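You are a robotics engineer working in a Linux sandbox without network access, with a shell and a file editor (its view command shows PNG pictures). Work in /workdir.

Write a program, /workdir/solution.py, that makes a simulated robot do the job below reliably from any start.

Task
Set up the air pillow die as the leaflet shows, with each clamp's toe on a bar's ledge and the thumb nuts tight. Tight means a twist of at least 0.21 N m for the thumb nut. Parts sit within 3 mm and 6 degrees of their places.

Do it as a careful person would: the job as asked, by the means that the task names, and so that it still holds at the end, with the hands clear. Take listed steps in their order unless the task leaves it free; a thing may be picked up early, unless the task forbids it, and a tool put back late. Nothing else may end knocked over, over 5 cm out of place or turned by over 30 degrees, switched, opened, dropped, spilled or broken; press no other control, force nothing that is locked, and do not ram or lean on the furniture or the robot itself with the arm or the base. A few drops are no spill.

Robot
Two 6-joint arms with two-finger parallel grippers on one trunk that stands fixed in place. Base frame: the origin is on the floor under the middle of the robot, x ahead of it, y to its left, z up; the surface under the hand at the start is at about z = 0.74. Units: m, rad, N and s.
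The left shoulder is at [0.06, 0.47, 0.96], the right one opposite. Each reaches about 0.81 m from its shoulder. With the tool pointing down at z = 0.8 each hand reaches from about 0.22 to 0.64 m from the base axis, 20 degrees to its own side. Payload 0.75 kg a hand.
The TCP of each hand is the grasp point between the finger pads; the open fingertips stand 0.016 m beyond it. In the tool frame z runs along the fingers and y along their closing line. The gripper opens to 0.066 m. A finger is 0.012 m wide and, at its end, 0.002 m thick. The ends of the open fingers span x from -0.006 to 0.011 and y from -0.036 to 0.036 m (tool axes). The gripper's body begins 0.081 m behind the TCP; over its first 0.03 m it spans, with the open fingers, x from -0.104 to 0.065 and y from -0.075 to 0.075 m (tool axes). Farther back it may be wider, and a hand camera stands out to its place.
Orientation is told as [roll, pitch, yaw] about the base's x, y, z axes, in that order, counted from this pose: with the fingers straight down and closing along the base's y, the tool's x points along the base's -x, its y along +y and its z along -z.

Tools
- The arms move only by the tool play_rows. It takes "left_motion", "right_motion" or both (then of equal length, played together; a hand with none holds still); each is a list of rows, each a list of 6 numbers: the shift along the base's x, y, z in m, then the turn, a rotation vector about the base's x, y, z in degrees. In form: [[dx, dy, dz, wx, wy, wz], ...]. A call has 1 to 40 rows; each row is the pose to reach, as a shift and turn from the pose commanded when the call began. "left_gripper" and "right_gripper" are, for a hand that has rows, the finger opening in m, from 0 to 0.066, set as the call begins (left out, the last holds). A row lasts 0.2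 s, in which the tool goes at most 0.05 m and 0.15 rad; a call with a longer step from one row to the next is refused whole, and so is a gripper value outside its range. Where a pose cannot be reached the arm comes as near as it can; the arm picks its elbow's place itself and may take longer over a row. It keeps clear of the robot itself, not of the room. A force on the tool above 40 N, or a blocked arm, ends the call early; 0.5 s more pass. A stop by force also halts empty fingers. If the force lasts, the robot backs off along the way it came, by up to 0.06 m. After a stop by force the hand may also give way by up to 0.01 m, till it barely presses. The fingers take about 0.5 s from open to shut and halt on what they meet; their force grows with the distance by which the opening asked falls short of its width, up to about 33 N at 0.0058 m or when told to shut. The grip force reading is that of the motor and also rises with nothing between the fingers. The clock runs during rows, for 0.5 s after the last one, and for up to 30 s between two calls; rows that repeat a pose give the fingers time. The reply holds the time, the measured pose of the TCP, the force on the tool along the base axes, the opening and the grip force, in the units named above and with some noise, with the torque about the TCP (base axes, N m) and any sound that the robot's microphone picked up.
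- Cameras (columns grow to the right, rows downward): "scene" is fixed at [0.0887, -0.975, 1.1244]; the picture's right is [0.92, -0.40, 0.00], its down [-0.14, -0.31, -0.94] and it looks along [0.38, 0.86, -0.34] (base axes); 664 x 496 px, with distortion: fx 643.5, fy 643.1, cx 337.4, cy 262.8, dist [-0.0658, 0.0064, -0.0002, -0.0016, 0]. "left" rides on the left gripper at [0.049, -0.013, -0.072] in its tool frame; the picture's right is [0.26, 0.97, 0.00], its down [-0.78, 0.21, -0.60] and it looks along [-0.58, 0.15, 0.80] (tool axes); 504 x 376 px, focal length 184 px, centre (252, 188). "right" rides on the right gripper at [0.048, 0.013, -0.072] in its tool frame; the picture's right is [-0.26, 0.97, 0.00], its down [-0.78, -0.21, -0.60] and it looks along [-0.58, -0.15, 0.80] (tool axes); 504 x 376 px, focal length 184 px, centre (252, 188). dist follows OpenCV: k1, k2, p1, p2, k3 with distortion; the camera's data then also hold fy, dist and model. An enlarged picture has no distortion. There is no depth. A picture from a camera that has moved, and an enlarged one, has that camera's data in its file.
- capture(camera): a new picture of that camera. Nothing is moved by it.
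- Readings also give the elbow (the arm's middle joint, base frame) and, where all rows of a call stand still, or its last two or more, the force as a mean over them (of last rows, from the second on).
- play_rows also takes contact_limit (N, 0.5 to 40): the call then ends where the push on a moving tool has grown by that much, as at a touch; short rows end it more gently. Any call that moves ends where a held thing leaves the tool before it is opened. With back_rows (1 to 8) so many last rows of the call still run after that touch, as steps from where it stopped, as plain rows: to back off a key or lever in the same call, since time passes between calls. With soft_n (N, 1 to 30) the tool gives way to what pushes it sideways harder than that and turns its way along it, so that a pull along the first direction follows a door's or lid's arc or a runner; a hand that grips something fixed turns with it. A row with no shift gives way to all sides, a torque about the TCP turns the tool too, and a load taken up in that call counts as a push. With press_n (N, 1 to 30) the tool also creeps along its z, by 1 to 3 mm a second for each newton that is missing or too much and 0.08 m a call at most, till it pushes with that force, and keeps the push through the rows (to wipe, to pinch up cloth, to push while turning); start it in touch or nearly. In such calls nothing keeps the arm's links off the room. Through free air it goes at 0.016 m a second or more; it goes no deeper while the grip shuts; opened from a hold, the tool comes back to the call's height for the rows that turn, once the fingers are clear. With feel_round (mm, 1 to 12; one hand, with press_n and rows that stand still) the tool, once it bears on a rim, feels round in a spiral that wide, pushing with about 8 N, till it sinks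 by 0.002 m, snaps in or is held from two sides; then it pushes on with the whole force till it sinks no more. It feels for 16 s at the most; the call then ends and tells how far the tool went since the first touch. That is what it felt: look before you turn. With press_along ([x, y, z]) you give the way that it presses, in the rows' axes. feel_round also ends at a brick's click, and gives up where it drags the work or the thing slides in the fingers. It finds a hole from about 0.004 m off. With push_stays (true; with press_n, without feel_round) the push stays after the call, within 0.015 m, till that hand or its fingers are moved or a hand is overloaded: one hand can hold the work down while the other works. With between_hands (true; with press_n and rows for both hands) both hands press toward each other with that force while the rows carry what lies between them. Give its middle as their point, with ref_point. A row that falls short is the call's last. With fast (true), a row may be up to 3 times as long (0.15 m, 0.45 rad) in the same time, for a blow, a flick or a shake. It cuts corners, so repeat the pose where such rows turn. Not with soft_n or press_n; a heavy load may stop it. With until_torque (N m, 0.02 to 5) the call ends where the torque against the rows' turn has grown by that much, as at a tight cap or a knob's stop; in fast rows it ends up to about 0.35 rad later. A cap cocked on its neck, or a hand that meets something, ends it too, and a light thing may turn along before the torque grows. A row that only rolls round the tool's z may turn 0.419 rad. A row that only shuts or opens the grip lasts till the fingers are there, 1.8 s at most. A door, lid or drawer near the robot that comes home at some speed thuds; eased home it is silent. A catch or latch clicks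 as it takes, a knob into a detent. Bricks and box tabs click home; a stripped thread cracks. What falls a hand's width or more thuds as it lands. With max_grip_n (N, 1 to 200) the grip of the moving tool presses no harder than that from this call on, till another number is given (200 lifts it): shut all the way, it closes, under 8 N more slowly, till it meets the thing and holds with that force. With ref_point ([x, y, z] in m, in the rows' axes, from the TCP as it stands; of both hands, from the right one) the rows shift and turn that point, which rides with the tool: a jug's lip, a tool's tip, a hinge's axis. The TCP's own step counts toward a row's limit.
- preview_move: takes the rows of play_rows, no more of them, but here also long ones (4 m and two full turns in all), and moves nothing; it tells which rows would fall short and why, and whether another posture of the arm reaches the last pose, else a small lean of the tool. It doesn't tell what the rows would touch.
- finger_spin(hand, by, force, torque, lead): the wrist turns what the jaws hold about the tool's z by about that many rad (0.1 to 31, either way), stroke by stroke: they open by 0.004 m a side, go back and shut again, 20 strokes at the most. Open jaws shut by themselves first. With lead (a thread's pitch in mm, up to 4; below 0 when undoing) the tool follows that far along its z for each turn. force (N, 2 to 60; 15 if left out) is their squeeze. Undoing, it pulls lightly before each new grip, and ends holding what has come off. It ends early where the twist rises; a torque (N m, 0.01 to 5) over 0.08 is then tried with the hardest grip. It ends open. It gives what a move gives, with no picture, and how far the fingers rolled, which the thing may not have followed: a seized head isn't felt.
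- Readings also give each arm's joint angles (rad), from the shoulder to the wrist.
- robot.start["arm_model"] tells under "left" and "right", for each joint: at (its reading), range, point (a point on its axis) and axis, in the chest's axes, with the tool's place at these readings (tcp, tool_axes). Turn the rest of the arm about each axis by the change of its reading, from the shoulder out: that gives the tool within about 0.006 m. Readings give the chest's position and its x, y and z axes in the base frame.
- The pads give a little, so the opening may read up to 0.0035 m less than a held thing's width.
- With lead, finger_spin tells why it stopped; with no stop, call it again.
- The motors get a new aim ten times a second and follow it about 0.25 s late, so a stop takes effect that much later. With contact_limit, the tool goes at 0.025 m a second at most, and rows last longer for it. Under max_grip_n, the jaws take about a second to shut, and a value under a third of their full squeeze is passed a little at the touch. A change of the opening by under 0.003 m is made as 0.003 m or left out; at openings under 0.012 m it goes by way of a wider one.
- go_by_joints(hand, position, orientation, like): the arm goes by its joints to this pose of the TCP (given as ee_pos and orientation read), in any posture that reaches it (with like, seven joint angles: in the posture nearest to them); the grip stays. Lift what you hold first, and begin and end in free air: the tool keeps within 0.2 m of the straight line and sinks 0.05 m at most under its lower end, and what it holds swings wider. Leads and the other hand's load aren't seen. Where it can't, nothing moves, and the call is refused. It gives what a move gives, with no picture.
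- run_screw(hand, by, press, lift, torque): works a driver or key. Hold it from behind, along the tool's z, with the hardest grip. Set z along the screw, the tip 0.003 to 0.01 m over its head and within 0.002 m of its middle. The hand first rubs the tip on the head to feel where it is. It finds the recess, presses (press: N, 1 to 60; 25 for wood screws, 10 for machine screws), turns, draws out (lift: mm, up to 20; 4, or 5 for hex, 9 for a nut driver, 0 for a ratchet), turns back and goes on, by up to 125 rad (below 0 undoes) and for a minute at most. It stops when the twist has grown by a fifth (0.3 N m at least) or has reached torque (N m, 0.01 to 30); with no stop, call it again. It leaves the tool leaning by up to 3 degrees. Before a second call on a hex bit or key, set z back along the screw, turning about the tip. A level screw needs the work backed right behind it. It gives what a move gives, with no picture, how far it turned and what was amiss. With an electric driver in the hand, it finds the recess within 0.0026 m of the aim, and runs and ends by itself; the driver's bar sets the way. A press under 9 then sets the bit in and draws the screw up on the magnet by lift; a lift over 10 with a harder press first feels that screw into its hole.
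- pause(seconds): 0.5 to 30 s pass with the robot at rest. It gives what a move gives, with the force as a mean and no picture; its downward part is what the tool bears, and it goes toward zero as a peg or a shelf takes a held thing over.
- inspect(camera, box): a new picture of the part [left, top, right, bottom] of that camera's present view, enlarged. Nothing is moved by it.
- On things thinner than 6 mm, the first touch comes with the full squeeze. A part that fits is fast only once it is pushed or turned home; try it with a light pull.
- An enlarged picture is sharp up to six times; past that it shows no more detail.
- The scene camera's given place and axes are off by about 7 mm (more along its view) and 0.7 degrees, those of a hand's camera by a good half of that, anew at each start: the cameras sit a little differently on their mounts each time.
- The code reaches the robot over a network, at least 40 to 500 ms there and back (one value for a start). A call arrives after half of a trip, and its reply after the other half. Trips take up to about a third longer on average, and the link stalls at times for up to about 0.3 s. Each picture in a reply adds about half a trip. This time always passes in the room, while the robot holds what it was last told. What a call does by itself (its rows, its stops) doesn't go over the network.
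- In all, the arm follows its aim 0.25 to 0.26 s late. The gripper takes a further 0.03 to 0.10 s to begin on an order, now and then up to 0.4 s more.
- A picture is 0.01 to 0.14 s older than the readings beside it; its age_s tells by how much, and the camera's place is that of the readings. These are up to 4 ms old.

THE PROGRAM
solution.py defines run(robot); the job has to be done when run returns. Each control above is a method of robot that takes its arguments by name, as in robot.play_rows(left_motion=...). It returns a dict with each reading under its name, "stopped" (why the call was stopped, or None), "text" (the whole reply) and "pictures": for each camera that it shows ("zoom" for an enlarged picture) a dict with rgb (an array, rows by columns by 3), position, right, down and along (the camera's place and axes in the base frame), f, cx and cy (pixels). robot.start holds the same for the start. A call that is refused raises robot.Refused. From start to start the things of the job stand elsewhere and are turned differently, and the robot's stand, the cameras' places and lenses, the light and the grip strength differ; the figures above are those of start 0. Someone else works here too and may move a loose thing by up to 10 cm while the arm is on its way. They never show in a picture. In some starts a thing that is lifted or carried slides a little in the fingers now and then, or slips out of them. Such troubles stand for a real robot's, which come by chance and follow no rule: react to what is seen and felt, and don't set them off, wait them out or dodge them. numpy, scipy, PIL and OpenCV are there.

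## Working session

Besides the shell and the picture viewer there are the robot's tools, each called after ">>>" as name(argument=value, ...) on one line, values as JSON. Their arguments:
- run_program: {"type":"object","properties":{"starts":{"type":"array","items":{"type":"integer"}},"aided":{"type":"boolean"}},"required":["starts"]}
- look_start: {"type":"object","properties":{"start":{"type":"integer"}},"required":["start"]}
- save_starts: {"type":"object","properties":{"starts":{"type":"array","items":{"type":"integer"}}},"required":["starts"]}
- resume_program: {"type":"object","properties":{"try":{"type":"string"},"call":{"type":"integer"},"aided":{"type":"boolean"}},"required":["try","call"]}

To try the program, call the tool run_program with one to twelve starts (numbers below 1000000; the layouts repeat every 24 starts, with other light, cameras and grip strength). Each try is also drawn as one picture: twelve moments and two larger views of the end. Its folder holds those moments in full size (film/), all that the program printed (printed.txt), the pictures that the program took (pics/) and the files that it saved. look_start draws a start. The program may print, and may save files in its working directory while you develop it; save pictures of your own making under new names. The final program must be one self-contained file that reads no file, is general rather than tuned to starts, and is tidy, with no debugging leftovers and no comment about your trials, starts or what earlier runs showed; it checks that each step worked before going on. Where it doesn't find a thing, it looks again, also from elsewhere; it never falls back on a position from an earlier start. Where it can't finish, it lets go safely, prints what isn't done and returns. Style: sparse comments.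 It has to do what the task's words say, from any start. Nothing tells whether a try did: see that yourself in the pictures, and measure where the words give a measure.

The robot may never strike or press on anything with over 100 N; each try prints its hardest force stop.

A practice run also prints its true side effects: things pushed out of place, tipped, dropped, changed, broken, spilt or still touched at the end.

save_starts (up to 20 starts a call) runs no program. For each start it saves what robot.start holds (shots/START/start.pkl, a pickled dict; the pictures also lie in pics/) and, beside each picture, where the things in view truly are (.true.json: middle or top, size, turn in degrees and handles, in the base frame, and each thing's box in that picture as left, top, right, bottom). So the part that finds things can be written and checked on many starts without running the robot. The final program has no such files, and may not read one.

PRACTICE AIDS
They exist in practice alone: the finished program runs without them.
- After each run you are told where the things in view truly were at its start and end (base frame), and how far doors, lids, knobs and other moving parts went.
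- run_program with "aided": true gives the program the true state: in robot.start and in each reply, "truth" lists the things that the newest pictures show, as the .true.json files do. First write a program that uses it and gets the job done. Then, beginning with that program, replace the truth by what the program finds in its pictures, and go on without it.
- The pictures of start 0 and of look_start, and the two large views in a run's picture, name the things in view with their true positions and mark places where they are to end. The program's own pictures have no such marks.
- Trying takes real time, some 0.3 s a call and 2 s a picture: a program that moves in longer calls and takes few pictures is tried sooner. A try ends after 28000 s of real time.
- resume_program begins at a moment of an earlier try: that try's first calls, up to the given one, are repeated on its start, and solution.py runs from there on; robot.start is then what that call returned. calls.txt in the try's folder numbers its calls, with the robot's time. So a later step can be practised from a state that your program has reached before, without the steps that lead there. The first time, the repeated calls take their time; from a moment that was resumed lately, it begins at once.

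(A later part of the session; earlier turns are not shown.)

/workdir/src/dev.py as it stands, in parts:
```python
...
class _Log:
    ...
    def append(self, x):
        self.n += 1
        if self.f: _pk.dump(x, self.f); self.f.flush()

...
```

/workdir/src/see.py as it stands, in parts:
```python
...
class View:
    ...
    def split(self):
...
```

>>> run_program(starts=[183,184,185,186,187,188,189,190,191,192,193,194])

```text
start 183: the program ran to its end; ended at 2632 s after 1743 calls; force stops 0; side effects: none; picture: runs/049_start183/film.png
truly, at the start (base frame, m): corner electrode middle [0.699, 0.293, 0.756], turned 90.0 degrees; corner electrode middle [0.399, 0.206, 0.756], turned 173.0 degrees; corner electrode middle [0.623, 0.127, 0.756], turned -162.0 degrees; corner electrode middle [0.482, 0.462, 0.756], turned -160.0 degrees; long bar electrode middle [0.376, 0.313, 0.756], turned 89.0 degrees; toe clamp middle [0.634, -0.085, 0.745], turned -79.0 degrees; short bar electrode middle [0.295, 0.064, 0.756], turned 131.0 degrees; toe clamp middle [0.28, -0.269, 0.745], turned -179.0 degrees; long bar electrode middle [0.541, 0.302, 0.756], turned 127.0 degrees; toe clamp middle [0.281, -0.022, 0.745], turned -26.0 degrees; short bar electrode middle [0.621, 0.402, 0.756], turned -135.0 degrees; toe clamp middle [0.563, -0.311, 0.745], turned 33.0 degrees; valve ring electrode middle [0.395, -0.405, 0.753], turned -53.0 degrees; spot electrode middle [0.324, -0.187, 0.753], turned -71.0 degrees; spot electrode middle [0.617, -0.204, 0.753], turned -47.0 degrees; thumb nut middle [0.631, -0.26, 0.747], turned -5.0 degrees
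truly, at the end (base frame, m): corner electrode middle [0.418, -0.081, 0.766], turned 179.0 degrees; corner electrode middle [0.521, -0.081, 0.766], turned -90.0 degrees; corner electrode middle [0.418, 0.08, 0.766], turned 92.0 degrees; corner electrode middle [0.521, 0.081, 0.766], turned 0.0 degrees; long bar electrode middle [0.533, 0.0, 0.766], turned -90.0 degrees; toe clamp middle [0.47, -0.122, 0.761], turned 180.0 degrees; short bar electrode middle [0.47, 0.092, 0.766], turned 0.0 degrees; toe clamp middle [0.561, 0.001, 0.761], turned -92.0 degrees; long bar electrode middle [0.407, -0.001, 0.766], turned 90.0 degrees; toe clamp middle [0.47, 0.121, 0.761], turned 0.0 degrees; short bar electrode middle [0.47, -0.093, 0.766], turned 180.0 degrees; toe clamp middle [0.378, -0.001, 0.761], turned 90.0 degrees; valve ring electrode middle [0.47, 0.04, 0.769], turned -95.0 degrees; spot electrode middle [0.47, -0.012, 0.769], turned -137.0 degrees; spot electrode middle [0.47, -0.051, 0.769], turned -24.0 degrees; thumb nut middle [0.47, -0.132, 0.773], turned -11.0 degrees
The die is set up and its nuts are tight.

start 184: the program ran to its end; ended at 1968 s after 1277 calls; force stops 0; side effects: none; picture: runs/049_start184/film.png
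truly, at the start (base frame, m): corner electrode middle [0.717, 0.335, 0.756], turned -47.0 degrees; corner electrode middle [0.297, 0.327, 0.756], turned -2.0 degrees; corner electrode middle [0.779, 0.414, 0.756], turned 84.0 degrees; corner electrode middle [0.654, 0.097, 0.756], turned 105.0 degrees; long bar electrode middle [0.368, 0.288, 0.756], turned 64.0 degrees; toe clamp middle [0.63, -0.042, 0.745], turned 137.0 degrees; short bar electrode middle [0.497, 0.476, 0.756], turned 22.0 degrees; toe clamp middle [0.346, -0.161, 0.745], turned -179.0 degrees; long bar electrode middle [0.513, 0.367, 0.756], turned -58.0 degrees; toe clamp middle [0.356, -0.271, 0.745], turned -178.0 degrees; short bar electrode middle [0.488, 0.266, 0.756], turned 60.0 degrees; toe clamp middle [0.432, -0.182, 0.745], turned -163.0 degrees; valve ring electrode middle [0.694, -0.247, 0.753], turned 6.0 degrees; spot electrode middle [0.303, 0.002, 0.753], turned -72.0 degrees; spot electrode middle [0.301, -0.147, 0.753], turned 29.0 degrees; thumb nut middle [0.508, -0.481, 0.747], turned 169.0 degrees
truly, at the end (base frame, m): corner electrode middle [0.521, -0.031, 0.766], turned -90.0 degrees; corner electrode middle [0.521, 0.131, 0.766], turned 0.0 degrees; corner electrode middle [0.418, 0.13, 0.766], turned 92.0 degrees; corner electrode middle [0.418, -0.031, 0.766], turned 179.0 degrees; long bar electrode middle [0.533, 0.05, 0.766], turned -90.0 degrees; toe clamp middle [0.47, -0.072, 0.761], turned 180.0 degrees; short bar electrode middle [0.47, 0.142, 0.766], turned 0.0 degrees; toe clamp middle [0.562, 0.051, 0.761], turned -91.0 degrees; long bar electrode middle [0.407, 0.05, 0.766], turned 90.0 degrees; toe clamp middle [0.47, 0.172, 0.761], turned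 -1.0 degrees; short bar electrode middle [0.47, -0.043, 0.766], turned 180.0 degrees; toe clamp middle [0.378, 0.05, 0.761], turned 91.0 degrees; valve ring electrode middle [0.47, 0.09, 0.769], turned 26.0 degrees; spot electrode middle [0.47, 0.038, 0.769], turned -56.0 degrees; spot electrode middle [0.47, -0.001, 0.769], turned 84.0 degrees; thumb nut middle [0.572, 0.05, 0.773], turned -174.0 degrees
The die is set up and its nuts are tight.

start 185: the program ran to its end; ended at 4074 s after 2312 calls; force stops 1, the hardest at 40 N; side effects: none; picture: runs/049_start185/film.png
truly, at the start (base frame, m): corner electrode middle [0.594, 0.331, 0.756], turned -65.0 degrees; corner electrode middle [0.553, 0.414, 0.756], turned 111.0 degrees; corner electrode middle [0.685, 0.26, 0.756], turned 166.0 degrees; corner electrode middle [0.737, 0.341, 0.756], turned 94.0 degrees; long bar electrode middle [0.44, 0.262, 0.756], turned -45.0 degrees; toe clamp middle [0.395, -0.055, 0.745], turned -18.0 degrees; short bar electrode middle [0.42, 0.138, 0.756], turned 31.0 degrees; toe clamp middle [0.547, -0.438, 0.745], turned -40.0 degrees; long bar electrode middle [0.575, 0.209, 0.756], turned -10.0 degrees; toe clamp middle [0.469, -0.339, 0.745], turned -101.0 degrees; short bar electrode middle [0.501, 0.145, 0.756], turned -59.0 degrees; toe clamp middle [0.615, -0.509, 0.745], turned 86.0 degrees; valve ring electrode middle [0.4, -0.436, 0.753], turned 115.0 degrees; spot electrode middle [0.568, -0.254, 0.753], turned -66.0 degrees; spot electrode middle [0.402, -0.225, 0.753], turned 137.0 degrees; thumb nut middle [0.742, -0.461, 0.747], turned 145.0 degrees
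truly, at the end (base frame, m): corner electrode middle [0.621, -0.131, 0.766], turned -92.0 degrees; corner electrode middle [0.621, 0.031, 0.766], turned 1.0 degrees; corner electrode middle [0.519, 0.03, 0.766], turned 90.0 degrees; corner electrode middle [0.518, -0.131, 0.766], turned 179.0 degrees; long bar electrode middle [0.633, -0.051, 0.766], turned -90.0 degrees; toe clamp middle [0.57, 0.072, 0.761], turned 0.0 degrees; short bar electrode middle [0.57, 0.043, 0.766], turned 0.0 degrees; toe clamp middle [0.662, -0.049, 0.761], turned -95.0 degrees; long bar electrode middle [0.507, -0.05, 0.766], turned 90.0 degrees; toe clamp middle [0.571, -0.171, 0.761], turned 180.0 degrees; short bar electrode middle [0.569, -0.143, 0.766], turned 180.0 degrees; toe clamp middle [0.478, -0.049, 0.761], turned 90.0 degrees; valve ring electrode middle [0.57, -0.01, 0.769], turned 56.0 degrees; spot electrode middle [0.57, -0.062, 0.769], turned -78.0 degrees; spot electrode middle [0.57, -0.1, 0.769], turned 83.0 degrees; thumb nut middle [0.57, -0.182, 0.773], turned 131.0 degrees
The die is set up and its nuts are tight.

start 186: the program ran to its end; ended at 2130 s after 1288 calls; force stops 0; side effects: none; picture: runs/049_start186/film.png
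truly, at the start (base frame, m): corner electrode middle [0.548, 0.244, 0.756], turned -38.0 degrees; corner electrode middle [0.23, 0.007, 0.756], turned -42.0 degrees; corner electrode middle [0.268, 0.086, 0.756], turned 32.0 degrees; corner electrode middle [0.349, 0.335, 0.756], turned -61.0 degrees; long bar electrode middle [0.428, 0.166, 0.756], turned -57.0 degrees; toe clamp middle [0.626, -0.264, 0.745], turned 55.0 degrees; short bar electrode middle [0.515, 0.115, 0.756], turned -80.0 degrees; toe clamp middle [0.317, -0.301, 0.745], turned 84.0 degrees; long bar electrode middle [0.302, 0.237, 0.756], turned -56.0 degrees; toe clamp middle [0.555, -0.339, 0.745], turned 141.0 degrees; short bar electrode middle [0.222, 0.244, 0.756], turned -62.0 degrees; toe clamp middle [0.39, -0.38, 0.745], turned -83.0 degrees; valve ring electrode middle [0.482, -0.353, 0.753], turned 32.0 degrees; spot electrode middle [0.417, -0.502, 0.753], turned -40.0 degrees; spot electrode middle [0.385, -0.296, 0.753], turned -36.0 degrees; thumb nut middle [0.392, -0.448, 0.747], turned 41.0 degrees
truly, at the end (base frame, m): corner electrode middle [0.471, -0.019, 0.766], turned 0.0 degrees; corner electrode middle [0.369, -0.181, 0.766], turned -180.0 degrees; corner electrode middle [0.472, -0.18, 0.766], turned -88.0 degrees; corner electrode middle [0.368, -0.019, 0.766], turned 91.0 degrees; long bar electrode middle [0.357, -0.1, 0.766], turned 90.0 degrees; toe clamp middle [0.42, -0.222, 0.761], turned 179.0 degrees; short bar electrode middle [0.419, -0.007, 0.766], turned 0.0 degrees; toe clamp middle [0.512, -0.099, 0.761], turned -90.0 degrees; long bar electrode middle [0.483, -0.1, 0.766], turned -90.0 degrees; toe clamp middle [0.42, 0.022, 0.761],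 turned -1.0 degrees; short bar electrode middle [0.42, -0.193, 0.766], turned 180.0 degrees; toe clamp middle [0.328, -0.099, 0.761], turned 90.0 degrees; valve ring electrode middle [0.42, -0.061, 0.769], turned 62.0 degrees; spot electrode middle [0.42, -0.112, 0.769], turned 6.0 degrees; spot electrode middle [0.42, -0.15, 0.769], turned -24.0 degrees; thumb nut middle [0.42, 0.032, 0.773], turned -62.0 degrees
The die is set up and its nuts are tight.

start 187: the program ran to its end; ended at 1871 s after 1201 calls; force stops 0; side effects: none; picture: runs/049_start187/film.png
truly, at the start (base frame, m): corner electrode middle [0.353, 0.255, 0.756], turned -137.0 degrees; corner electrode middle [0.511, 0.383, 0.756], turned -35.0 degrees; corner electrode middle [0.457, 0.293, 0.756], turned 175.0 degrees; corner electrode middle [0.63, 0.432, 0.756], turned 107.0 degrees; long bar electrode middle [0.263, 0.178, 0.756], turned -90.0 degrees; toe clamp middle [0.644, -0.287, 0.745], turned -131.0 degrees; short bar electrode middle [0.567, 0.29, 0.756], turned -171.0 degrees; toe clamp middle [0.618, -0.114, 0.745], turned 175.0 degrees; long bar electrode middle [0.249, 0.038, 0.756], turned -77.0 degrees; toe clamp middle [0.474, -0.213, 0.745], turned -67.0 degrees; short bar electrode middle [0.325, 0.436, 0.756], turned 59.0 degrees; toe clamp middle [0.518, -0.289, 0.745], turned 35.0 degrees; valve ring electrode middle [0.392, -0.164, 0.753], turned 178.0 degrees; spot electrode middle [0.438, -0.354, 0.753], turned 93.0 degrees; spot electrode middle [0.24, -0.06, 0.753], turned 10.0 degrees; thumb nut middle [0.581, -0.381, 0.747], turned 162.0 degrees
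truly, at the end (base frame, m): corner electrode middle [0.471, -0.032, 0.766], turned -91.0 degrees; corner electrode middle [0.472, 0.131, 0.766], turned 0.0 degrees; corner electrode middle [0.368, 0.131, 0.766], turned 91.0 degrees; corner electrode middle [0.368, -0.031, 0.766], turned 178.0 degrees; long bar electrode middle [0.484, 0.049, 0.766], turned -90.0 degrees; toe clamp middle [0.42, -0.071, 0.761], turned 179.0 degrees; short bar electrode middle [0.419, -0.044, 0.766], turned 180.0 degrees; toe clamp middle [0.328, 0.05, 0.761], turned 89.0 degrees; long bar electrode middle [0.357, 0.05, 0.766], turned 90.0 degrees; toe clamp middle [0.511, 0.05, 0.761], turned -90.0 degrees; short bar electrode middle [0.42, 0.143, 0.766], turned 0.0 degrees; toe clamp middle [0.42, 0.172, 0.761], turned 0.0 degrees; valve ring electrode middle [0.42, 0.09, 0.769], turned 136.0 degrees; spot electrode middle [0.42, 0.0, 0.769], turned -170.0 degrees; spot electrode middle [0.42, 0.038, 0.769], turned 100.0 degrees; thumb nut middle [0.42, -0.082, 0.773], turned -131.0 degrees
The die is set up and its nuts are tight.

start 188: the program ran to its end; ended at 2778 s after 1760 calls; force stops 1, the hardest at 54 N; side effects: none; picture: runs/049_start188/film.png
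truly, at the start (base frame, m): corner electrode middle [0.594, 0.243, 0.756], turned -81.0 degrees; corner electrode middle [0.443, 0.173, 0.756], turned -162.0 degrees; corner electrode middle [0.416, 0.422, 0.756], turned -109.0 degrees; corner electrode middle [0.619, 0.443, 0.756], turned -171.0 degrees; long bar electrode middle [0.445, 0.294, 0.756], turned -114.0 degrees; toe clamp middle [0.658, -0.276, 0.745], turned -44.0 degrees; short bar electrode middle [0.681, 0.164, 0.756], turned 67.0 degrees; toe clamp middle [0.561, -0.264, 0.745], turned -166.0 degrees; long bar electrode middle [0.377, 0.269, 0.756], turned 92.0 degrees; toe clamp middle [0.646, -0.204, 0.745], turned -153.0 degrees; short bar electrode middle [0.553, 0.312, 0.756], turned 57.0 degrees; toe clamp middle [0.551, -0.471, 0.745], turned -82.0 degrees; valve ring electrode middle [0.501, -0.216, 0.753], turned 153.0 degrees; spot electrode middle [0.34, -0.209, 0.753], turned 93.0 degrees; spot electrode middle [0.353, -0.076, 0.753], turned -169.0 degrees; thumb nut middle [0.6, -0.351, 0.747], turned 54.0 degrees
truly, at the end (base frame, m): corner electrode middle [0.468, -0.08, 0.766], turned 178.0 degrees; corner electrode middle [0.571, -0.082, 0.766], turned -91.0 degrees; corner electrode middle [0.572, 0.081, 0.766], turned -2.0 degrees; corner electrode middle [0.469, 0.081, 0.766], turned 90.0 degrees; long bar electrode middle [0.582, 0.0, 0.766], turned -90.0 degrees; toe clamp middle [0.611, 0.001, 0.761], turned -91.0 degrees; short bar electrode middle [0.52, -0.093, 0.766], turned -180.0 degrees; toe clamp middle [0.428, 0.0, 0.761], turned 91.0 degrees; long bar electrode middle [0.457, 0.001, 0.766], turned 90.0 degrees; toe clamp middle [0.52, -0.121, 0.761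], turned -180.0 degrees; short bar electrode middle [0.519, 0.093, 0.766], turned 0.0 degrees; toe clamp middle [0.52, 0.123, 0.761], turned 1.0 degrees; valve ring electrode middle [0.52, 0.039, 0.769], turned -133.0 degrees; spot electrode middle [0.52, -0.05, 0.769], turned 153.0 degrees; spot electrode middle [0.52, -0.012, 0.769], turned -132.0 degrees; thumb nut middle [0.52, 0.132, 0.773], turned 144.0 degrees
The die is set up and its nuts are tight.

start 189: the program ran to its end; ended at 2540 s after 1335 calls; force stops 1, the hardest at 40 N; side effects: none; picture: runs/049_start189/film.png
truly, at the start (base frame, m): corner electrode middle [0.634, 0.378, 0.756], turned 48.0 degrees; corner electrode middle [0.302, 0.23, 0.756], turned -90.0 degrees; corner electrode middle [0.552, 0.365, 0.756], turned -148.0 degrees; corner electrode middle [0.625, 0.184, 0.756], turned 78.0 degrees; long bar electrode middle [0.379, 0.18, 0.756], turned 2.0 degrees; toe clamp middle [0.296, -0.069, 0.745], turned 76.0 degrees; short bar electrode middle [0.703, 0.383, 0.756], turned -71.0 degrees; toe clamp middle [0.36, -0.498, 0.745], turned -2.0 degrees; long bar electrode middle [0.405, 0.293, 0.756], turned -91.0 degrees; toe clamp middle [0.43, -0.241, 0.745], turned -60.0 degrees; short bar electrode middle [0.535, 0.246, 0.756], turned -134.0 degrees; toe clamp middle [0.355, -0.426, 0.745], turned 45.0 degrees; valve ring electrode middle [0.375, -0.314, 0.753], turned 95.0 degrees; spot electrode middle [0.635, -0.368, 0.753], turned -29.0 degrees; spot electrode middle [0.307, -0.165, 0.753], turned 120.0 degrees; thumb nut middle [0.544, -0.352, 0.747], turned -69.0 degrees
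truly, at the end (base frame, m): corner electrode middle [0.522, 0.03, 0.766], turned -1.0 degrees; corner electrode middle [0.522, -0.131, 0.766], turned -90.0 degrees; corner electrode middle [0.418, 0.031, 0.766], turned 92.0 degrees; corner electrode middle [0.419, -0.132, 0.766], turned -179.0 degrees; long bar electrode middle [0.533, -0.051, 0.766], turned -90.0 degrees; toe clamp middle [0.47, 0.072, 0.761], turned 0.0 degrees; short bar electrode middle [0.471, -0.143, 0.766], turned -180.0 degrees; toe clamp middle [0.563, -0.05, 0.761], turned -90.0 degrees; long bar electrode middle [0.406, -0.05, 0.766], turned 90.0 degrees; toe clamp middle [0.47, -0.172, 0.761], turned -180.0 degrees; short bar electrode middle [0.47, 0.043, 0.766], turned 0.0 degrees; toe clamp middle [0.379, -0.05, 0.761], turned 90.0 degrees; valve ring electrode middle [0.47, -0.01, 0.769], turned -168.0 degrees; spot electrode middle [0.47, -0.1, 0.769], turned 1.0 degrees; spot electrode middle [0.47, -0.062, 0.769], turned 155.0 degrees; thumb nut middle [0.572, -0.05, 0.773], turned -88.0 degrees
The die is set up and its nuts are tight.

start 190: the program ran to its end; ended at 3461 s after 1727 calls; force stops 1, the hardest at 40 N; side effects: none; picture: runs/049_start190/film.png
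truly, at the start (base frame, m): corner electrode middle [0.606, 0.363, 0.756], turned -77.0 degrees; corner electrode middle [0.647, 0.204, 0.756], turned 14.0 degrees; corner electrode middle [0.504, 0.143, 0.756], turned -41.0 degrees; corner electrode middle [0.504, 0.325, 0.756], turned -41.0 degrees; long bar electrode middle [0.684, 0.357, 0.756], turned 88.0 degrees; toe clamp middle [0.345, -0.089, 0.745], turned -35.0 degrees; short bar electrode middle [0.5, 0.219, 0.756], turned -32.0 degrees; toe clamp middle [0.386, -0.428, 0.745], turned -43.0 degrees; long bar electrode middle [0.395, 0.278, 0.756], turned -12.0 degrees; toe clamp middle [0.34, -0.319, 0.745], turned -22.0 degrees; short bar electrode middle [0.502, 0.429, 0.756], turned -174.0 degrees; toe clamp middle [0.405, -0.277, 0.745], turned 173.0 degrees; valve ring electrode middle [0.47, -0.309, 0.753], turned -38.0 degrees; spot electrode middle [0.634, -0.436, 0.753], turned 145.0 degrees; spot electrode middle [0.459, -0.227, 0.753], turned 126.0 degrees; thumb nut middle [0.619, -0.247, 0.747], turned 21.0 degrees
truly, at the end (base frame, m): corner electrode middle [0.468, 0.031, 0.766], turned 91.0 degrees; corner electrode middle [0.468, -0.131, 0.766], turned 178.0 degrees; corner electrode middle [0.57, 0.032, 0.766], turned 3.0 degrees; corner electrode middle [0.572, -0.131, 0.766], turned -90.0 degrees; long bar electrode middle [0.583, -0.05, 0.766], turned -91.0 degrees; toe clamp middle [0.52, 0.072, 0.761], turned 1.0 degrees; short bar electrode middle [0.518, 0.043, 0.766], turned 0.0 degrees; toe clamp middle [0.52, -0.172, 0.761], turned 179.0 degrees; long bar electrode middle [0.457, -0.05, 0.766], turned 90.0 degrees; toe clamp middle [0.429, -0.049, 0.761], turned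 90.0 degrees; short bar electrode middle [0.52, -0.143, 0.766], turned 180.0 degrees; toe clamp middle [0.612, -0.05, 0.761], turned -90.0 degrees; valve ring electrode middle [0.52, -0.01, 0.769], turned -78.0 degrees; spot electrode middle [0.52, -0.1, 0.769], turned -180.0 degrees; spot electrode middle [0.52, -0.062, 0.769], turned 96.0 degrees; thumb nut middle [0.418, -0.05, 0.773], turned -3.0 degrees
The die is set up and its nuts are tight.

start 191: the program ran to its end; ended at 2222 s after 1137 calls; force stops 1, the hardest at 50 N; side effects: none; picture: runs/049_start191/film.png
truly, at the start (base frame, m): corner electrode middle [0.435, 0.236, 0.756], turned 85.0 degrees; corner electrode middle [0.613, -0.024, 0.756], turned 119.0 degrees; corner electrode middle [0.606, 0.324, 0.756], turned 48.0 degrees; corner electrode middle [0.605, 0.17, 0.756], turned -6.0 degrees; long bar electrode middle [0.235, 0.192, 0.756], turned 91.0 degrees; toe clamp middle [0.603, -0.143, 0.745], turned 172.0 degrees; short bar electrode middle [0.382, 0.126, 0.756], turned 54.0 degrees; toe clamp middle [0.365, -0.57, 0.745], turned -130.0 degrees; long bar electrode middle [0.489, 0.375, 0.756], turned -66.0 degrees; toe clamp middle [0.611, -0.23, 0.745], turned -177.0 degrees; short bar electrode middle [0.514, 0.146, 0.756], turned 14.0 degrees; toe clamp middle [0.25, -0.42, 0.745], turned 37.0 degrees; valve ring electrode middle [0.495, -0.495, 0.753], turned 78.0 degrees; spot electrode middle [0.685, -0.327, 0.753], turned -30.0 degrees; spot electrode middle [0.468, -0.322, 0.753], turned 7.0 degrees; thumb nut middle [0.317, -0.491, 0.747], turned -143.0 degrees
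truly, at the end (base frame, m): corner electrode middle [0.472, -0.181, 0.766], turned -89.0 degrees; corner electrode middle [0.368, -0.181, 0.766], turned 179.0 degrees; corner electrode middle [0.471, -0.019, 0.766], turned 1.0 degrees; corner electrode middle [0.368, -0.019, 0.766], turned 91.0 degrees; long bar electrode middle [0.356, -0.1, 0.766], turned 90.0 degrees; toe clamp middle [0.419, -0.222, 0.761], turned 180.0 degrees; short bar electrode middle [0.42, -0.193, 0.766], turned 180.0 degrees; toe clamp middle [0.512, -0.1, 0.761], turned -91.0 degrees; long bar electrode middle [0.483, -0.1, 0.766], turned -90.0 degrees; toe clamp middle [0.328, -0.1, 0.761], turned 90.0 degrees; short bar electrode middle [0.42, -0.007, 0.766], turned 0.0 degrees; toe clamp middle [0.42, 0.022, 0.761], turned -1.0 degrees; valve ring electrode middle [0.42, -0.06, 0.769], turned 144.0 degrees; spot electrode middle [0.42, -0.15, 0.769], turned -47.0 degrees; spot electrode middle [0.42, -0.112, 0.769], turned 31.0 degrees; thumb nut middle [0.318, -0.1, 0.773], turned -56.0 degrees
The die is set up and its nuts are tight.

start 192: the program ran to its end; ended at 2259 s after 1275 calls; force stops 0; side effects: none; picture: runs/049_start192/film.png
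truly, at the start (base frame, m): corner electrode middle [0.307, 0.144, 0.756], turned 130.0 degrees; corner electrode middle [0.301, 0.034, 0.756], turned 100.0 degrees; corner electrode middle [0.631, -0.023, 0.756], turned -91.0 degrees; corner electrode middle [0.383, 0.334, 0.756], turned -70.0 degrees; long bar electrode middle [0.391, 0.216, 0.756], turned -111.0 degrees; toe clamp middle [0.626, -0.28, 0.745], turned 104.0 degrees; short bar electrode middle [0.554, 0.336, 0.756], turned -72.0 degrees; toe clamp middle [0.577, -0.438, 0.745], turned -138.0 degrees; long bar electrode middle [0.588, 0.221, 0.756], turned -108.0 degrees; toe clamp middle [0.409, -0.449, 0.745], turned 99.0 degrees; short bar electrode middle [0.295, -0.046, 0.756], turned -53.0 degrees; toe clamp middle [0.379, -0.258, 0.745], turned -139.0 degrees; valve ring electrode middle [0.486, -0.404, 0.753], turned 170.0 degrees; spot electrode middle [0.312, -0.228, 0.753], turned 162.0 degrees; spot electrode middle [0.556, -0.531, 0.753], turned -26.0 degrees; thumb nut middle [0.314, -0.305, 0.747], turned 72.0 degrees
truly, at the end (base frame, m): corner electrode middle [0.418, 0.031, 0.766], turned 92.0 degrees; corner electrode middle [0.522, -0.13, 0.766], turned -87.0 degrees; corner electrode middle [0.419, -0.132, 0.766], turned -178.0 degrees; corner electrode middle [0.521, 0.031, 0.766], turned 0.0 degrees; long bar electrode middle [0.533, -0.049, 0.766], turned -90.0 degrees; toe clamp middle [0.47, -0.172, 0.761], turned 179.0 degrees; short bar electrode middle [0.472, -0.143, 0.766], turned -180.0 degrees; toe clamp middle [0.379, -0.051, 0.761], turned 90.0 degrees; long bar electrode middle [0.408, -0.05, 0.766], turned 90.0 degrees; toe clamp middle [0.47, 0.072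, 0.761], turned 0.0 degrees; short bar electrode middle [0.47, 0.043, 0.766], turned 0.0 degrees; toe clamp middle [0.562, -0.05, 0.761], turned -90.0 degrees; valve ring electrode middle [0.47, -0.01, 0.769], turned -105.0 degrees; spot electrode middle [0.47, -0.1, 0.769], turned 103.0 degrees; spot electrode middle [0.47, -0.062, 0.769], turned 23.0 degrees; thumb nut middle [0.368, -0.05, 0.773], turned 116.0 degrees
The die is set up and its nuts are tight.

start 193: the program ran to its end; ended at 1921 s after 1126 calls; force stops 0; side effects: none; picture: runs/049_start193/film.png
truly, at the start (base frame, m): corner electrode middle [0.672, 0.356, 0.756], turned -139.0 degrees; corner electrode middle [0.534, 0.408, 0.756], turned 151.0 degrees; corner electrode middle [0.515, 0.523, 0.756], turned 56.0 degrees; corner electrode middle [0.612, 0.243, 0.756], turned -129.0 degrees; long bar electrode middle [0.365, 0.527, 0.756], turned 76.0 degrees; toe clamp middle [0.467, -0.201, 0.745], turned -77.0 degrees; short bar electrode middle [0.314, 0.308, 0.756], turned -118.0 degrees; toe clamp middle [0.464, -0.108, 0.745], turned 10.0 degrees; long bar electrode middle [0.247, 0.141, 0.756], turned 50.0 degrees; toe clamp middle [0.34, -0.306, 0.745], turned 74.0 degrees; short bar electrode middle [0.342, 0.407, 0.756], turned 130.0 degrees; toe clamp middle [0.259, 0.041, 0.745], turned -114.0 degrees; valve ring electrode middle [0.365, -0.132, 0.753], turned 55.0 degrees; spot electrode middle [0.246, -0.06, 0.753], turned 157.0 degrees; spot electrode middle [0.506, -0.281, 0.753], turned 47.0 degrees; thumb nut middle [0.628, -0.354, 0.747], turned -10.0 degrees
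truly, at the end (base frame, m): corner electrode middle [0.368, 0.019, 0.766], turned 179.0 degrees; corner electrode middle [0.472, 0.019, 0.766], turned -89.0 degrees; corner electrode middle [0.471, 0.182, 0.766], turned 0.0 degrees; corner electrode middle [0.368, 0.181, 0.766], turned 92.0 degrees; long bar electrode middle [0.483, 0.1, 0.766], turned -90.0 degrees; toe clamp middle [0.328, 0.101, 0.761], turned 90.0 degrees; short bar electrode middle [0.42, 0.192, 0.766], turned 0.0 degrees; toe clamp middle [0.42, -0.022, 0.761], turned 180.0 degrees; long bar electrode middle [0.357, 0.1, 0.766], turned 90.0 degrees; toe clamp middle [0.421, 0.221, 0.761], turned 0.0 degrees; short bar electrode middle [0.42, 0.007, 0.766], turned -180.0 degrees; toe clamp middle [0.512, 0.1, 0.761], turned -89.0 degrees; valve ring electrode middle [0.419, 0.14, 0.769], turned 32.0 degrees; spot electrode middle [0.42, 0.088, 0.769], turned -115.0 degrees; spot electrode middle [0.42, 0.05, 0.769], turned 42.0 degrees; thumb nut middle [0.42, -0.032, 0.773], turned -1.0 degrees
The die is set up and its nuts are tight.

start 194: the program ran to its end; ended at 3007 s after 1940 calls; force stops 0; side effects: none; picture: runs/049_start194/film.png
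truly, at the start (base frame, m): corner electrode middle [0.351, 0.131, 0.756], turned 166.0 degrees; corner electrode middle [0.671, 0.248, 0.756], turned -144.0 degrees; corner electrode middle [0.606, 0.327, 0.756], turned 35.0 degrees; corner electrode middle [0.684, 0.369, 0.756], turned -63.0 degrees; long bar electrode middle [0.452, 0.412, 0.756], turned -91.0 degrees; toe clamp middle [0.337, -0.046, 0.745], turned 79.0 degrees; short bar electrode middle [0.545, 0.283, 0.756], turned 85.0 degrees; toe clamp middle [0.689, -0.298, 0.745], turned 90.0 degrees; long bar electrode middle [0.395, 0.213, 0.756], turned -163.0 degrees; toe clamp middle [0.415, -0.341, 0.745], turned -79.0 degrees; short bar electrode middle [0.345, 0.026, 0.756], turned -115.0 degrees; toe clamp middle [0.552, -0.454, 0.745], turned 78.0 degrees; valve ring electrode middle [0.383, -0.21, 0.753], turned -32.0 degrees; spot electrode middle [0.371, -0.129, 0.753], turned -179.0 degrees; spot electrode middle [0.576, -0.222, 0.753], turned -125.0 degrees; thumb nut middle [0.676, -0.393, 0.747], turned -101.0 degrees
truly, at the end (base frame, m): corner electrode middle [0.572, -0.081, 0.766], turned -90.0 degrees; corner electrode middle [0.468, 0.081, 0.766], turned 91.0 degrees; corner electrode middle [0.571, 0.082, 0.766], turned 0.0 degrees; corner electrode middle [0.468, -0.081, 0.766], turned 178.0 degrees; long bar electrode middle [0.582, 0.0, 0.766], turned -90.0 degrees; toe clamp middle [0.611, -0.001, 0.761], turned -90.0 degrees; short bar electrode middle [0.52, -0.093, 0.766], turned 180.0 degrees; toe clamp middle [0.521, -0.121, 0.761], turned 180.0 degrees; long bar electrode middle [0.458, 0.0, 0.766], turned 90.0 degrees; toe clamp middle [0.52, 0.122, 0.761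], turned 0.0 degrees; short bar electrode middle [0.519, 0.093, 0.766], turned 0.0 degrees; toe clamp middle [0.428, 0.001, 0.761], turned 90.0 degrees; valve ring electrode middle [0.52, 0.039, 0.769], turned -104.0 degrees; spot electrode middle [0.52, -0.05, 0.769], turned 133.0 degrees; spot electrode middle [0.52, -0.012, 0.769], turned -121.0 degrees; thumb nut middle [0.52, 0.132, 0.773], turned -9.0 degrees
The die is set up and its nuts are tight.
```

```bash
cd /workdir && cmp solution.py old/final_b.py && echo same; ls runs/049_start185 runs/049_start185/film; ls runs/049_start185/pics | wc -l; ls runs/049_start185/pics | tail -8; head -c 1500 runs/049_start185/calls.txt; echo; tail -c 1200 runs/049_start185/calls.txt
```

```text
same
runs/049_start185:
calls.txt
film
film.png
pics
printed.txt
solution.py

runs/049_start185/film:
00_0s.png
01_88s.png
02_198s.png
03_392s.png
04_748s.png
05_1028s.png
06_1407s.png
07_1918s.png
08_2614s.png
09_3055s.png
10_3567s.png
11_4074s.png
836
949_right.json
949_right.png
950_zoom.json
950_zoom.png
952_right.json
952_right.png
953_zoom.json
953_zoom.png
1 2.5 s go_by_joints
2 4.4 s go_by_joints
3 5.5 s play_rows
4 5.9 s capture
5 6.5 s inspect
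6 10.5 s play_rows
7 10.9 s capture
8 14.3 s play_rows
9 14.7 s capture
10 20.7 s play_rows
11 21.1 s capture
12 21.9 s inspect
13 22.9 s inspect
14 31.2 s play_rows
15 31.6 s capture
16 32.4 s inspect
17 33.5 s inspect
18 34.5 s inspect
19 35.5 s inspect
20 36.8 s inspect
21 37.6 s inspect
22 46.8 s play_rows
23 47.2 s capture
24 48.0 s inspect
25 49.2 s inspect
26 50.2 s inspect
27 51.1 s inspect
28 56.6 s play_rows
29 57.0 s capture
30 61.6 s play_rows
31 62.7 s play_rows
32 63.1 s capture
33 63.7 s inspect
34 67.4 s play_rows
35 67.8 s capture
36 72.8 s play_rows
37 73.2 s capture
38 79.6 s play_rows
39 80.0 s capture
40 80.8 s inspect
41 88.5 s play_rows
42 88.9 s capture
43 89.7 s inspect
44 90.8 s inspect
45 91.6 s inspect
46 100.1 s play_rows
47 100.5 s capture
48 101.3 s inspect
49 107.0 s play_rows
50 107.5 s capture
51 108.3 s inspect
52 112.6 s play_rows
53 115.8 s play_rows
54 116.2 s capture
55 117.0 s inspect
56 118.0 s inspect
57 119.1 s inspect
58 123.0 s play_rows
59 127.2 s play_rows
60 127.6 s capture
61 128.4 s inspect
62 129.4 s inspect
63 130.3 s inspect
64 131.2 s inspect
65 135.1 s play_rows
66 135.5 s capture
67 140.8 s play_rows
68 144.8 s play_rows
69 145.2 s capture
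70 146.0 s inspect
71 150.8 s play_rows
72 155.2 s play_rows
73 155.6 s capture
74 156.7 s inspect
75 159.3 s play_rows
76 159.7 s inspect
77 162.2 s play_rows
78 163.7 s play_rows
79 165.5 s pl
ows
2263 3990.2 s play_rows
2264 3991.7 s play_rows
2265 3993.2 s play_rows
2266 3994.8 s play_rows
2267 3996.3 s play_rows
2268 3997.8 s play_rows
2269 3999.3 s play_rows
2270 4000.8 s play_rows
2271 4002.3 s play_rows
2272 4003.9 s play_rows
2273 4005.4 s play_rows
2274 4006.9 s play_rows
2275 4008.6 s play_rows
2276 4010.1 s play_rows
2277 4011.7 s play_rows
2278 4013.5 s play_rows
2279 4015.2 s play_rows
2280 4016.7 s play_rows
2281 4018.3 s play_rows
2282 4019.9 s play_rows
2283 4025.2 s play_rows
2284 4030.5 s play_rows
2285 4032.1 s play_rows
2286 4033.6 s play_rows
2287 4035.1 s play_rows
2288 4036.6 s play_rows
2289 4038.1 s play_rows
2290 4039.6 s play_rows
2291 4041.2 s play_rows
2292 4042.8 s play_rows
2293 4043.2 s inspect
2294 4044.8 s play_rows
2295 4046.4 s play_rows
2296 4047.9 s play_rows
2297 4049.4 s play_rows
2298 4050.9 s play_rows
2299 4052.5 s play_rows
2300 4054.0 s play_rows
2301 4055.5 s play_rows
2302 4057.0 s play_rows
2303 4058.5 s play_rows
2304 4060.0 s play_rows
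2305 4061.6 s play_rows
2306 4063.1 s play_rows
2307 4064.6 s play_rows
2308 4065.9 s play_rows
2309 4067.0 s play_rows
2310 4069.3 s play_rows
2311 4069.7 s inspect
2312 4074.1 s play_rows
```

View /workdir/runs/049_start185/film.png

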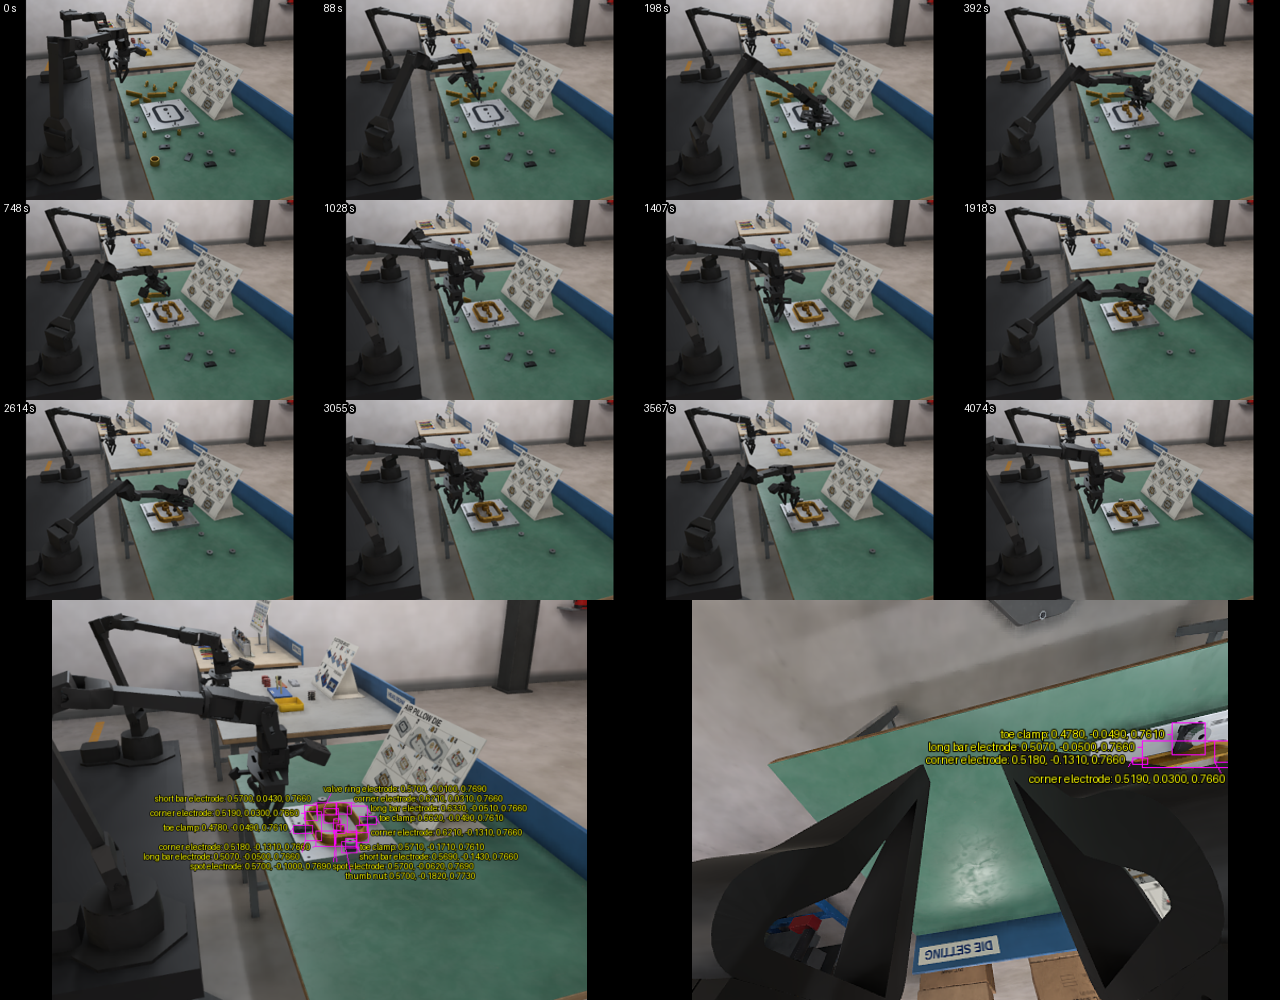

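```bash
cd /workdir && cat > tmp/endmont.py <<'EOF'
import glob, json, sys, numpy as np, cv2
from PIL import Image
P={0:(.47,-.05),1:(.42,.1),2:(.52,0),3:(.52,-.05),4:(.42,-.1),5:(.52,.05),6:(.52,.1),7:(.47,-.05),8:(.47,.05),9:(.57,.05),10:(.47,0),11:(.42,.1),12:(.52,-.05),13:(.52,0),14:(.47,-.1),15:(.47,0),16:(.47,.05),17:(.57,-.05),18:(.42,-.1),19:(.42,.05),20:(.52,0),21:(.47,-.05),22:(.52,-.05),23:(.42,-.1)}
tiles=[]
for d in sorted(glob.glob('runs/%s_start*'%sys.argv[1])):
    s=int(d.split('start')[1])
    f=sorted(glob.glob(d+'/film/*.png'))[-1]
    im=np.array(Image.open(f).convert('RGB'))
    js=sorted(glob.glob(d+'/pics/*scene.json'))
    print(d,f,im.shape,len(js))
    hsv=cv2.cvtColor(im,cv2.COLOR_RGB2HSV)
    m=((hsv[...,0]>10)&(hsv[...,0]<32)&(hsv[...,1]>130)&(hsv[...,2]>50)).astype(np.uint8)
    m[:im.shape[0]*2//5]=0
    m=cv2.dilate(m,np.ones((5,5),np.uint8))
    n,l,st,c=cv2.connectedComponentsWithStats(m)
    k=1+np.argmax([st[i,4]*(0.3<st[i,2]/max(1,st[i,3])<3)*(st[i,2]<160) for i in range(1,n)])
    x,y=c[k].astype(int)
    t=im[max(0,y-55):y+55,max(0,x-75):x+75]
    t=cv2.resize(t,(450,330),interpolation=cv2.INTER_CUBIC)
    cv2.putText(t,str(s),(5,22),0,0.8,(255,255,0),2)
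    tiles.append(t)
Image.fromarray(np.vstack([np.hstack(tiles[i:i+3]) for i in range(0,12,3)])).save('tmp/end_%s.png'%sys.argv[1])
EOF
python tmp/endmont.py 049
```

```text
runs/049_start183 runs/049_start183/film/11_2632s.png (400, 640, 3) 1
runs/049_start184 runs/049_start184/film/11_1968s.png (400, 640, 3) 1
runs/049_start185 runs/049_start185/film/11_4074s.png (400, 640, 3) 1
runs/049_start186 runs/049_start186/film/11_2130s.png (400, 640, 3) 1
runs/049_start187 runs/049_start187/film/11_1871s.png (400, 640, 3) 1
runs/049_start188 runs/049_start188/film/11_2778s.png (400, 640, 3) 1
runs/049_start189 runs/049_start189/film/11_2540s.png (400, 640, 3) 1
runs/049_start190 runs/049_start190/film/11_3461s.png (400, 640, 3) 1
runs/049_start191 runs/049_start191/film/11_2222s.png (400, 640, 3) 1
runs/049_start192 runs/049_start192/film/11_2259s.png (400, 640, 3) 1
runs/049_start193 runs/049_start193/film/11_1921s.png (400, 640, 3) 1
runs/049_start194 runs/049_start194/film/11_3007s.png (400, 640, 3) 1
```

View /workdir/tmp/end_049.png

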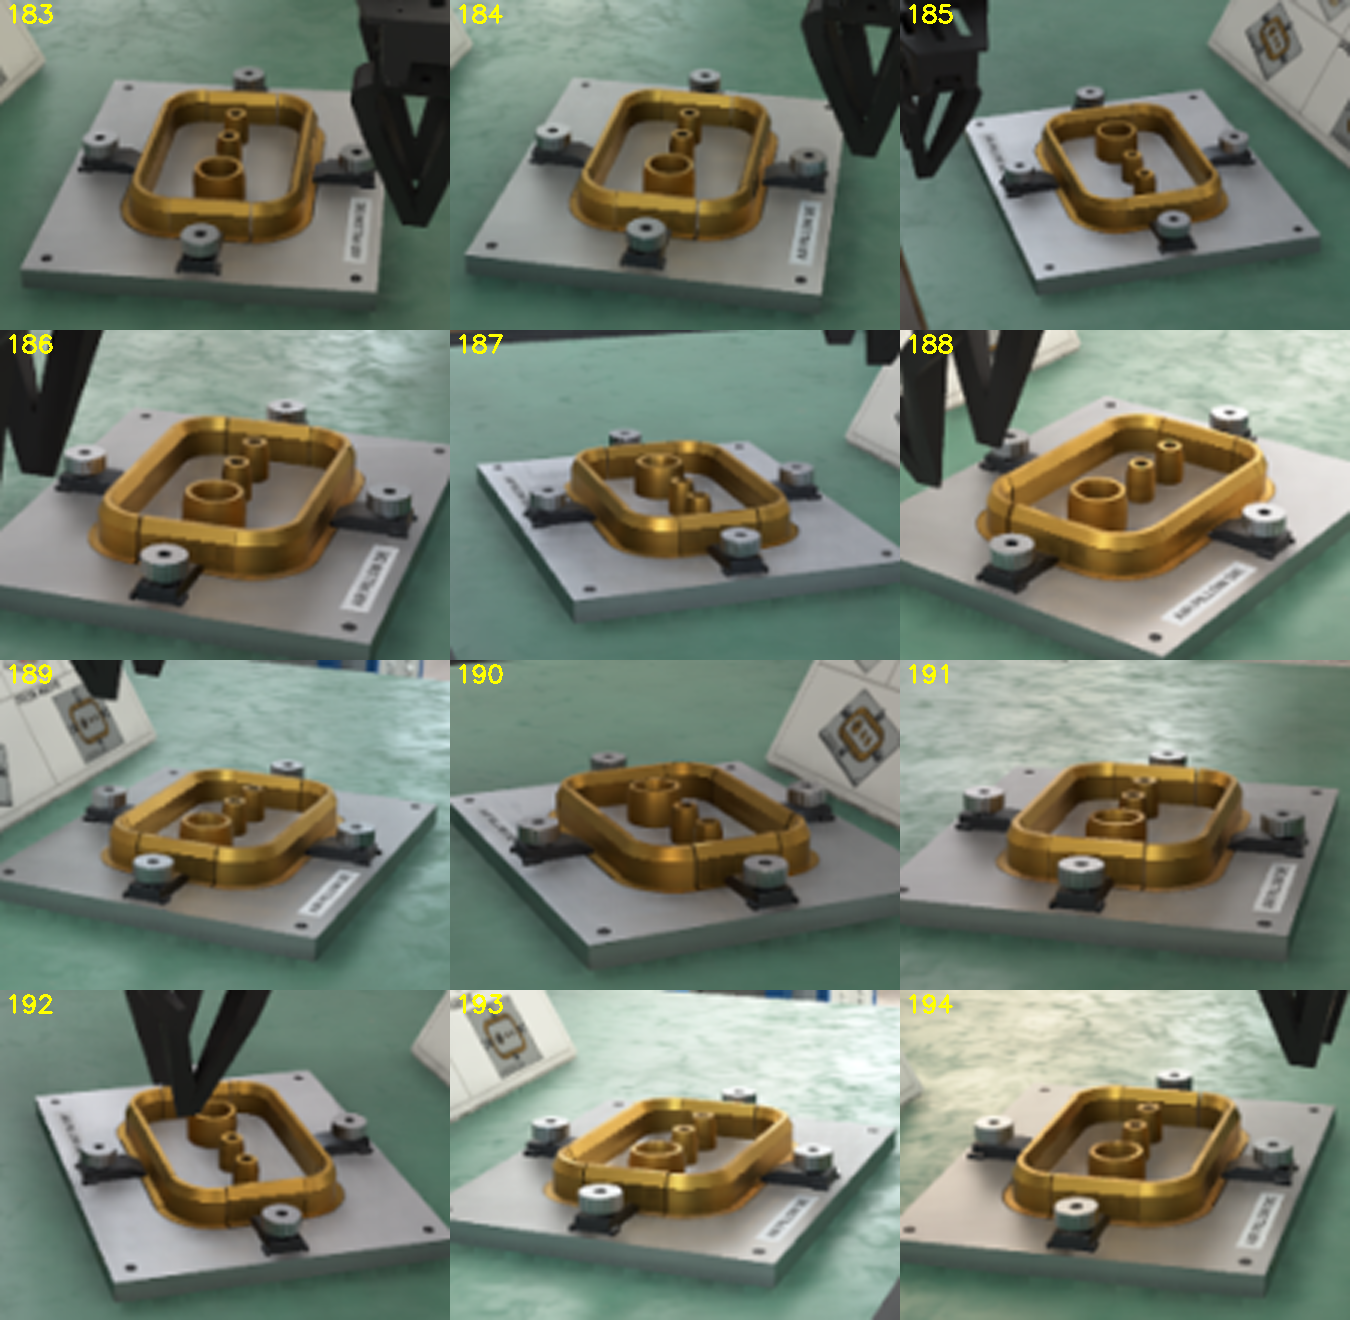

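```bash
cd /workdir && grep -n "def \|^class " solution.py | sed -n '/Job/,$p' | head -90; echo; grep -n -i "tight" solution.py
```

```text
1798:class Job(Workplace):
1801:    def locate(self, arm, part):
1814:    def pick(self, move):
1841:    def regard(self, arm):
1865:    def let_go(self, arm, room):
1873:    def set_down(self, arm, target):
1881:    def deliver(self, arm, seat, may_seat=True):
1909:    def release(self, arm, seat):
1918:    def check(self, part):
1926:    def gap(self, kind, seat):
1935:    def blame(self, part, seat):
1942:    def dip(self, arm, target, seat):
1948:        def at(end, height, along, drop=0.005):
1970:    def insert(self, arm, target, seat):
2013:    def shove(self, arm, target):
2023:    def tuck(self, arm, target, seat):
2032:    def find_near(self, arm, part, seat):
2055:    def confirm(self, part, seat):
2078:    def straighten(self, clamp, seat, side, extra):
2099:    def orbit(self, arm, seat, tool, height, begin, end, lead=LEAD):
2106:    def start_thread(self, arm, seat, target):
2113:    def nut_height(self, arm, nut, guess):
2121:    def tighten(self, nut):
2175:    def recover(self):
2194:    def find(self, kind):
2208:    def next_move(self, kind, seat):
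2221:    def advance(self, kind, seat):
2254:    def open_seats(self):
2258:    def attempt(self, step, *args):
2268:    def work(self):
2276:    def finish(self):
2284:def run(robot):

841:        self.low, self.felt, self.tight = False, 0.0, False
1693:        """Free poses on the table for a way of resting, by place and heading, and the cost of their tightness."""
1707:        poses, tight = self.sites(RESTS[kind][0], 44)
1708:        good, onward = np.isfinite(tight), np.full(tight.shape, 50.0)
1717:        return poses[good], (onward + tight)[good]
1722:        (poses, tight), (options, costs) = self.sites(RESTS[kind][rest], 30), holds(kind)
1723:        good, cost = np.isfinite(tight), costs[:, rest] + (costs + to_go(kind)).min(1) + [g.cost for g in options]
1726:        return poses[good], np.minimum(np.min(onward, 0) - cost.min(), 8) + tight[good]
1784:TIGHT = 0.21
1799:    """Picking, seating and tightening, with a check after each."""
2121:    def tighten(self, nut):
2158:                nut.felt += max(arm.twist() - TIGHT, 0) * (height < 0.0007) + 0.035 * step * (height == 0)
2166:        nut.tight = nut.felt >= enough
2236:            self.tighten(bench.seated(seat))
2256:                if not self.bench.seated(seat) or kind == "nut" and not self.bench.seated(seat).tight]
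2290:    print("Not done: " + ", ".join(undone) + "." if undone else "The die is set up and its nuts are tight.")
```

```bash
cd /workdir && for d in runs/049_start*; do echo $d $(wc -l < $d/calls.txt) "pics to call" $(ls $d/pics | sed 's/_.*//' | sort -n | tail -1) "spin" $(grep -c finger_spin $d/calls.txt); cat $d/printed.txt | head -3; done; ls src; ls tmp | head -100 | tr '\n' ' '
```

```text
runs/049_start183 1743 pics to call 1814 spin 0
The die is set up and its nuts are tight.
runs/049_start184 1277 pics to call 1343 spin 0
The die is set up and its nuts are tight.
runs/049_start185 2312 pics to call 2391 spin 0
The die is set up and its nuts are tight.
runs/049_start186 1288 pics to call 1355 spin 0
The die is set up and its nuts are tight.
runs/049_start187 1201 pics to call 1265 spin 0
The die is set up and its nuts are tight.
runs/049_start188 1760 pics to call 1833 spin 0
The die is set up and its nuts are tight.
runs/049_start189 1335 pics to call 1404 spin 0
The die is set up and its nuts are tight.
runs/049_start190 1727 pics to call 1803 spin 0
The die is set up and its nuts are tight.
runs/049_start191 1137 pics to call 1206 spin 0
The die is set up and its nuts are tight.
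runs/049_start192 1275 pics to call 1343 spin 0
The die is set up and its nuts are tight.
runs/049_start193 1126 pics to call 1192 spin 0
The die is set up and its nuts are tight.
runs/049_start194 1940 pics to call 2014 spin 0
The die is set up and its nuts are tight.
ORDER
arm.py
dev.py
e0.py
e1.py
e10.py
e11.py
e12.py
e13.py
e14.py
e15.py
e16.py
e17.py
e18.py
e19.py
e2.py
e20.py
e3.py
e4.py
e5.py
e6.py
e7.py
e8.py
e9.py
exp_base.py
job.py
k.py
kin.py
mesh.py
models.py
move.py
nojob.py
plan.py
see.py
state.py
vis.py
world.py
a.png b.png ba.py bench0.pkl bench1.pkl bench10.pkl bench11.pkl bench12.pkl bench13.pkl bench14.pkl bench15.pkl bench16.pkl bench17.pkl bench18.pkl bench19.pkl bench2.pkl bench20.pkl bench21.pkl bench22.pkl bench23.pkl bench3.pkl bench4.pkl bench5.pkl bench6.pkl bench7.pkl bench8.pkl bench9.pkl c.png cal.pkl d.png downs.py ed.py ed1.py ed2.py ed3.py ed4.py edit.py edit1.py edit2.py edit3.py end_049.png endmont.py ends.py epi.py err.pkl ev.sh fake.py far.py far2.py far3.py far4.py fing.pkl fing.py get.py heel.py idstat.py k.py layouts.pkl lib.py lint.py m0.png m1.png mem.py mm.py models0.py mont.py nutplot.py nutstat.py over.py p1.py p2.py p3.py p4.py plate_ba.pkl plate_ba2.pkl plate_ba3.pkl plate_init.pkl plates.pkl plates.py r1.py r2.py resc.py s1.txt s2.txt seated_020_start1.pkl seated_020_start8.pkl sh.py sheet.py slides.py snap.py snap0.py st157_380.txt st157_416.txt st_032_start137_1764.pkl st_033_start157_416.pkl st_038_start161_1332.pkl study.py sum.py t.py t1.py 
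```

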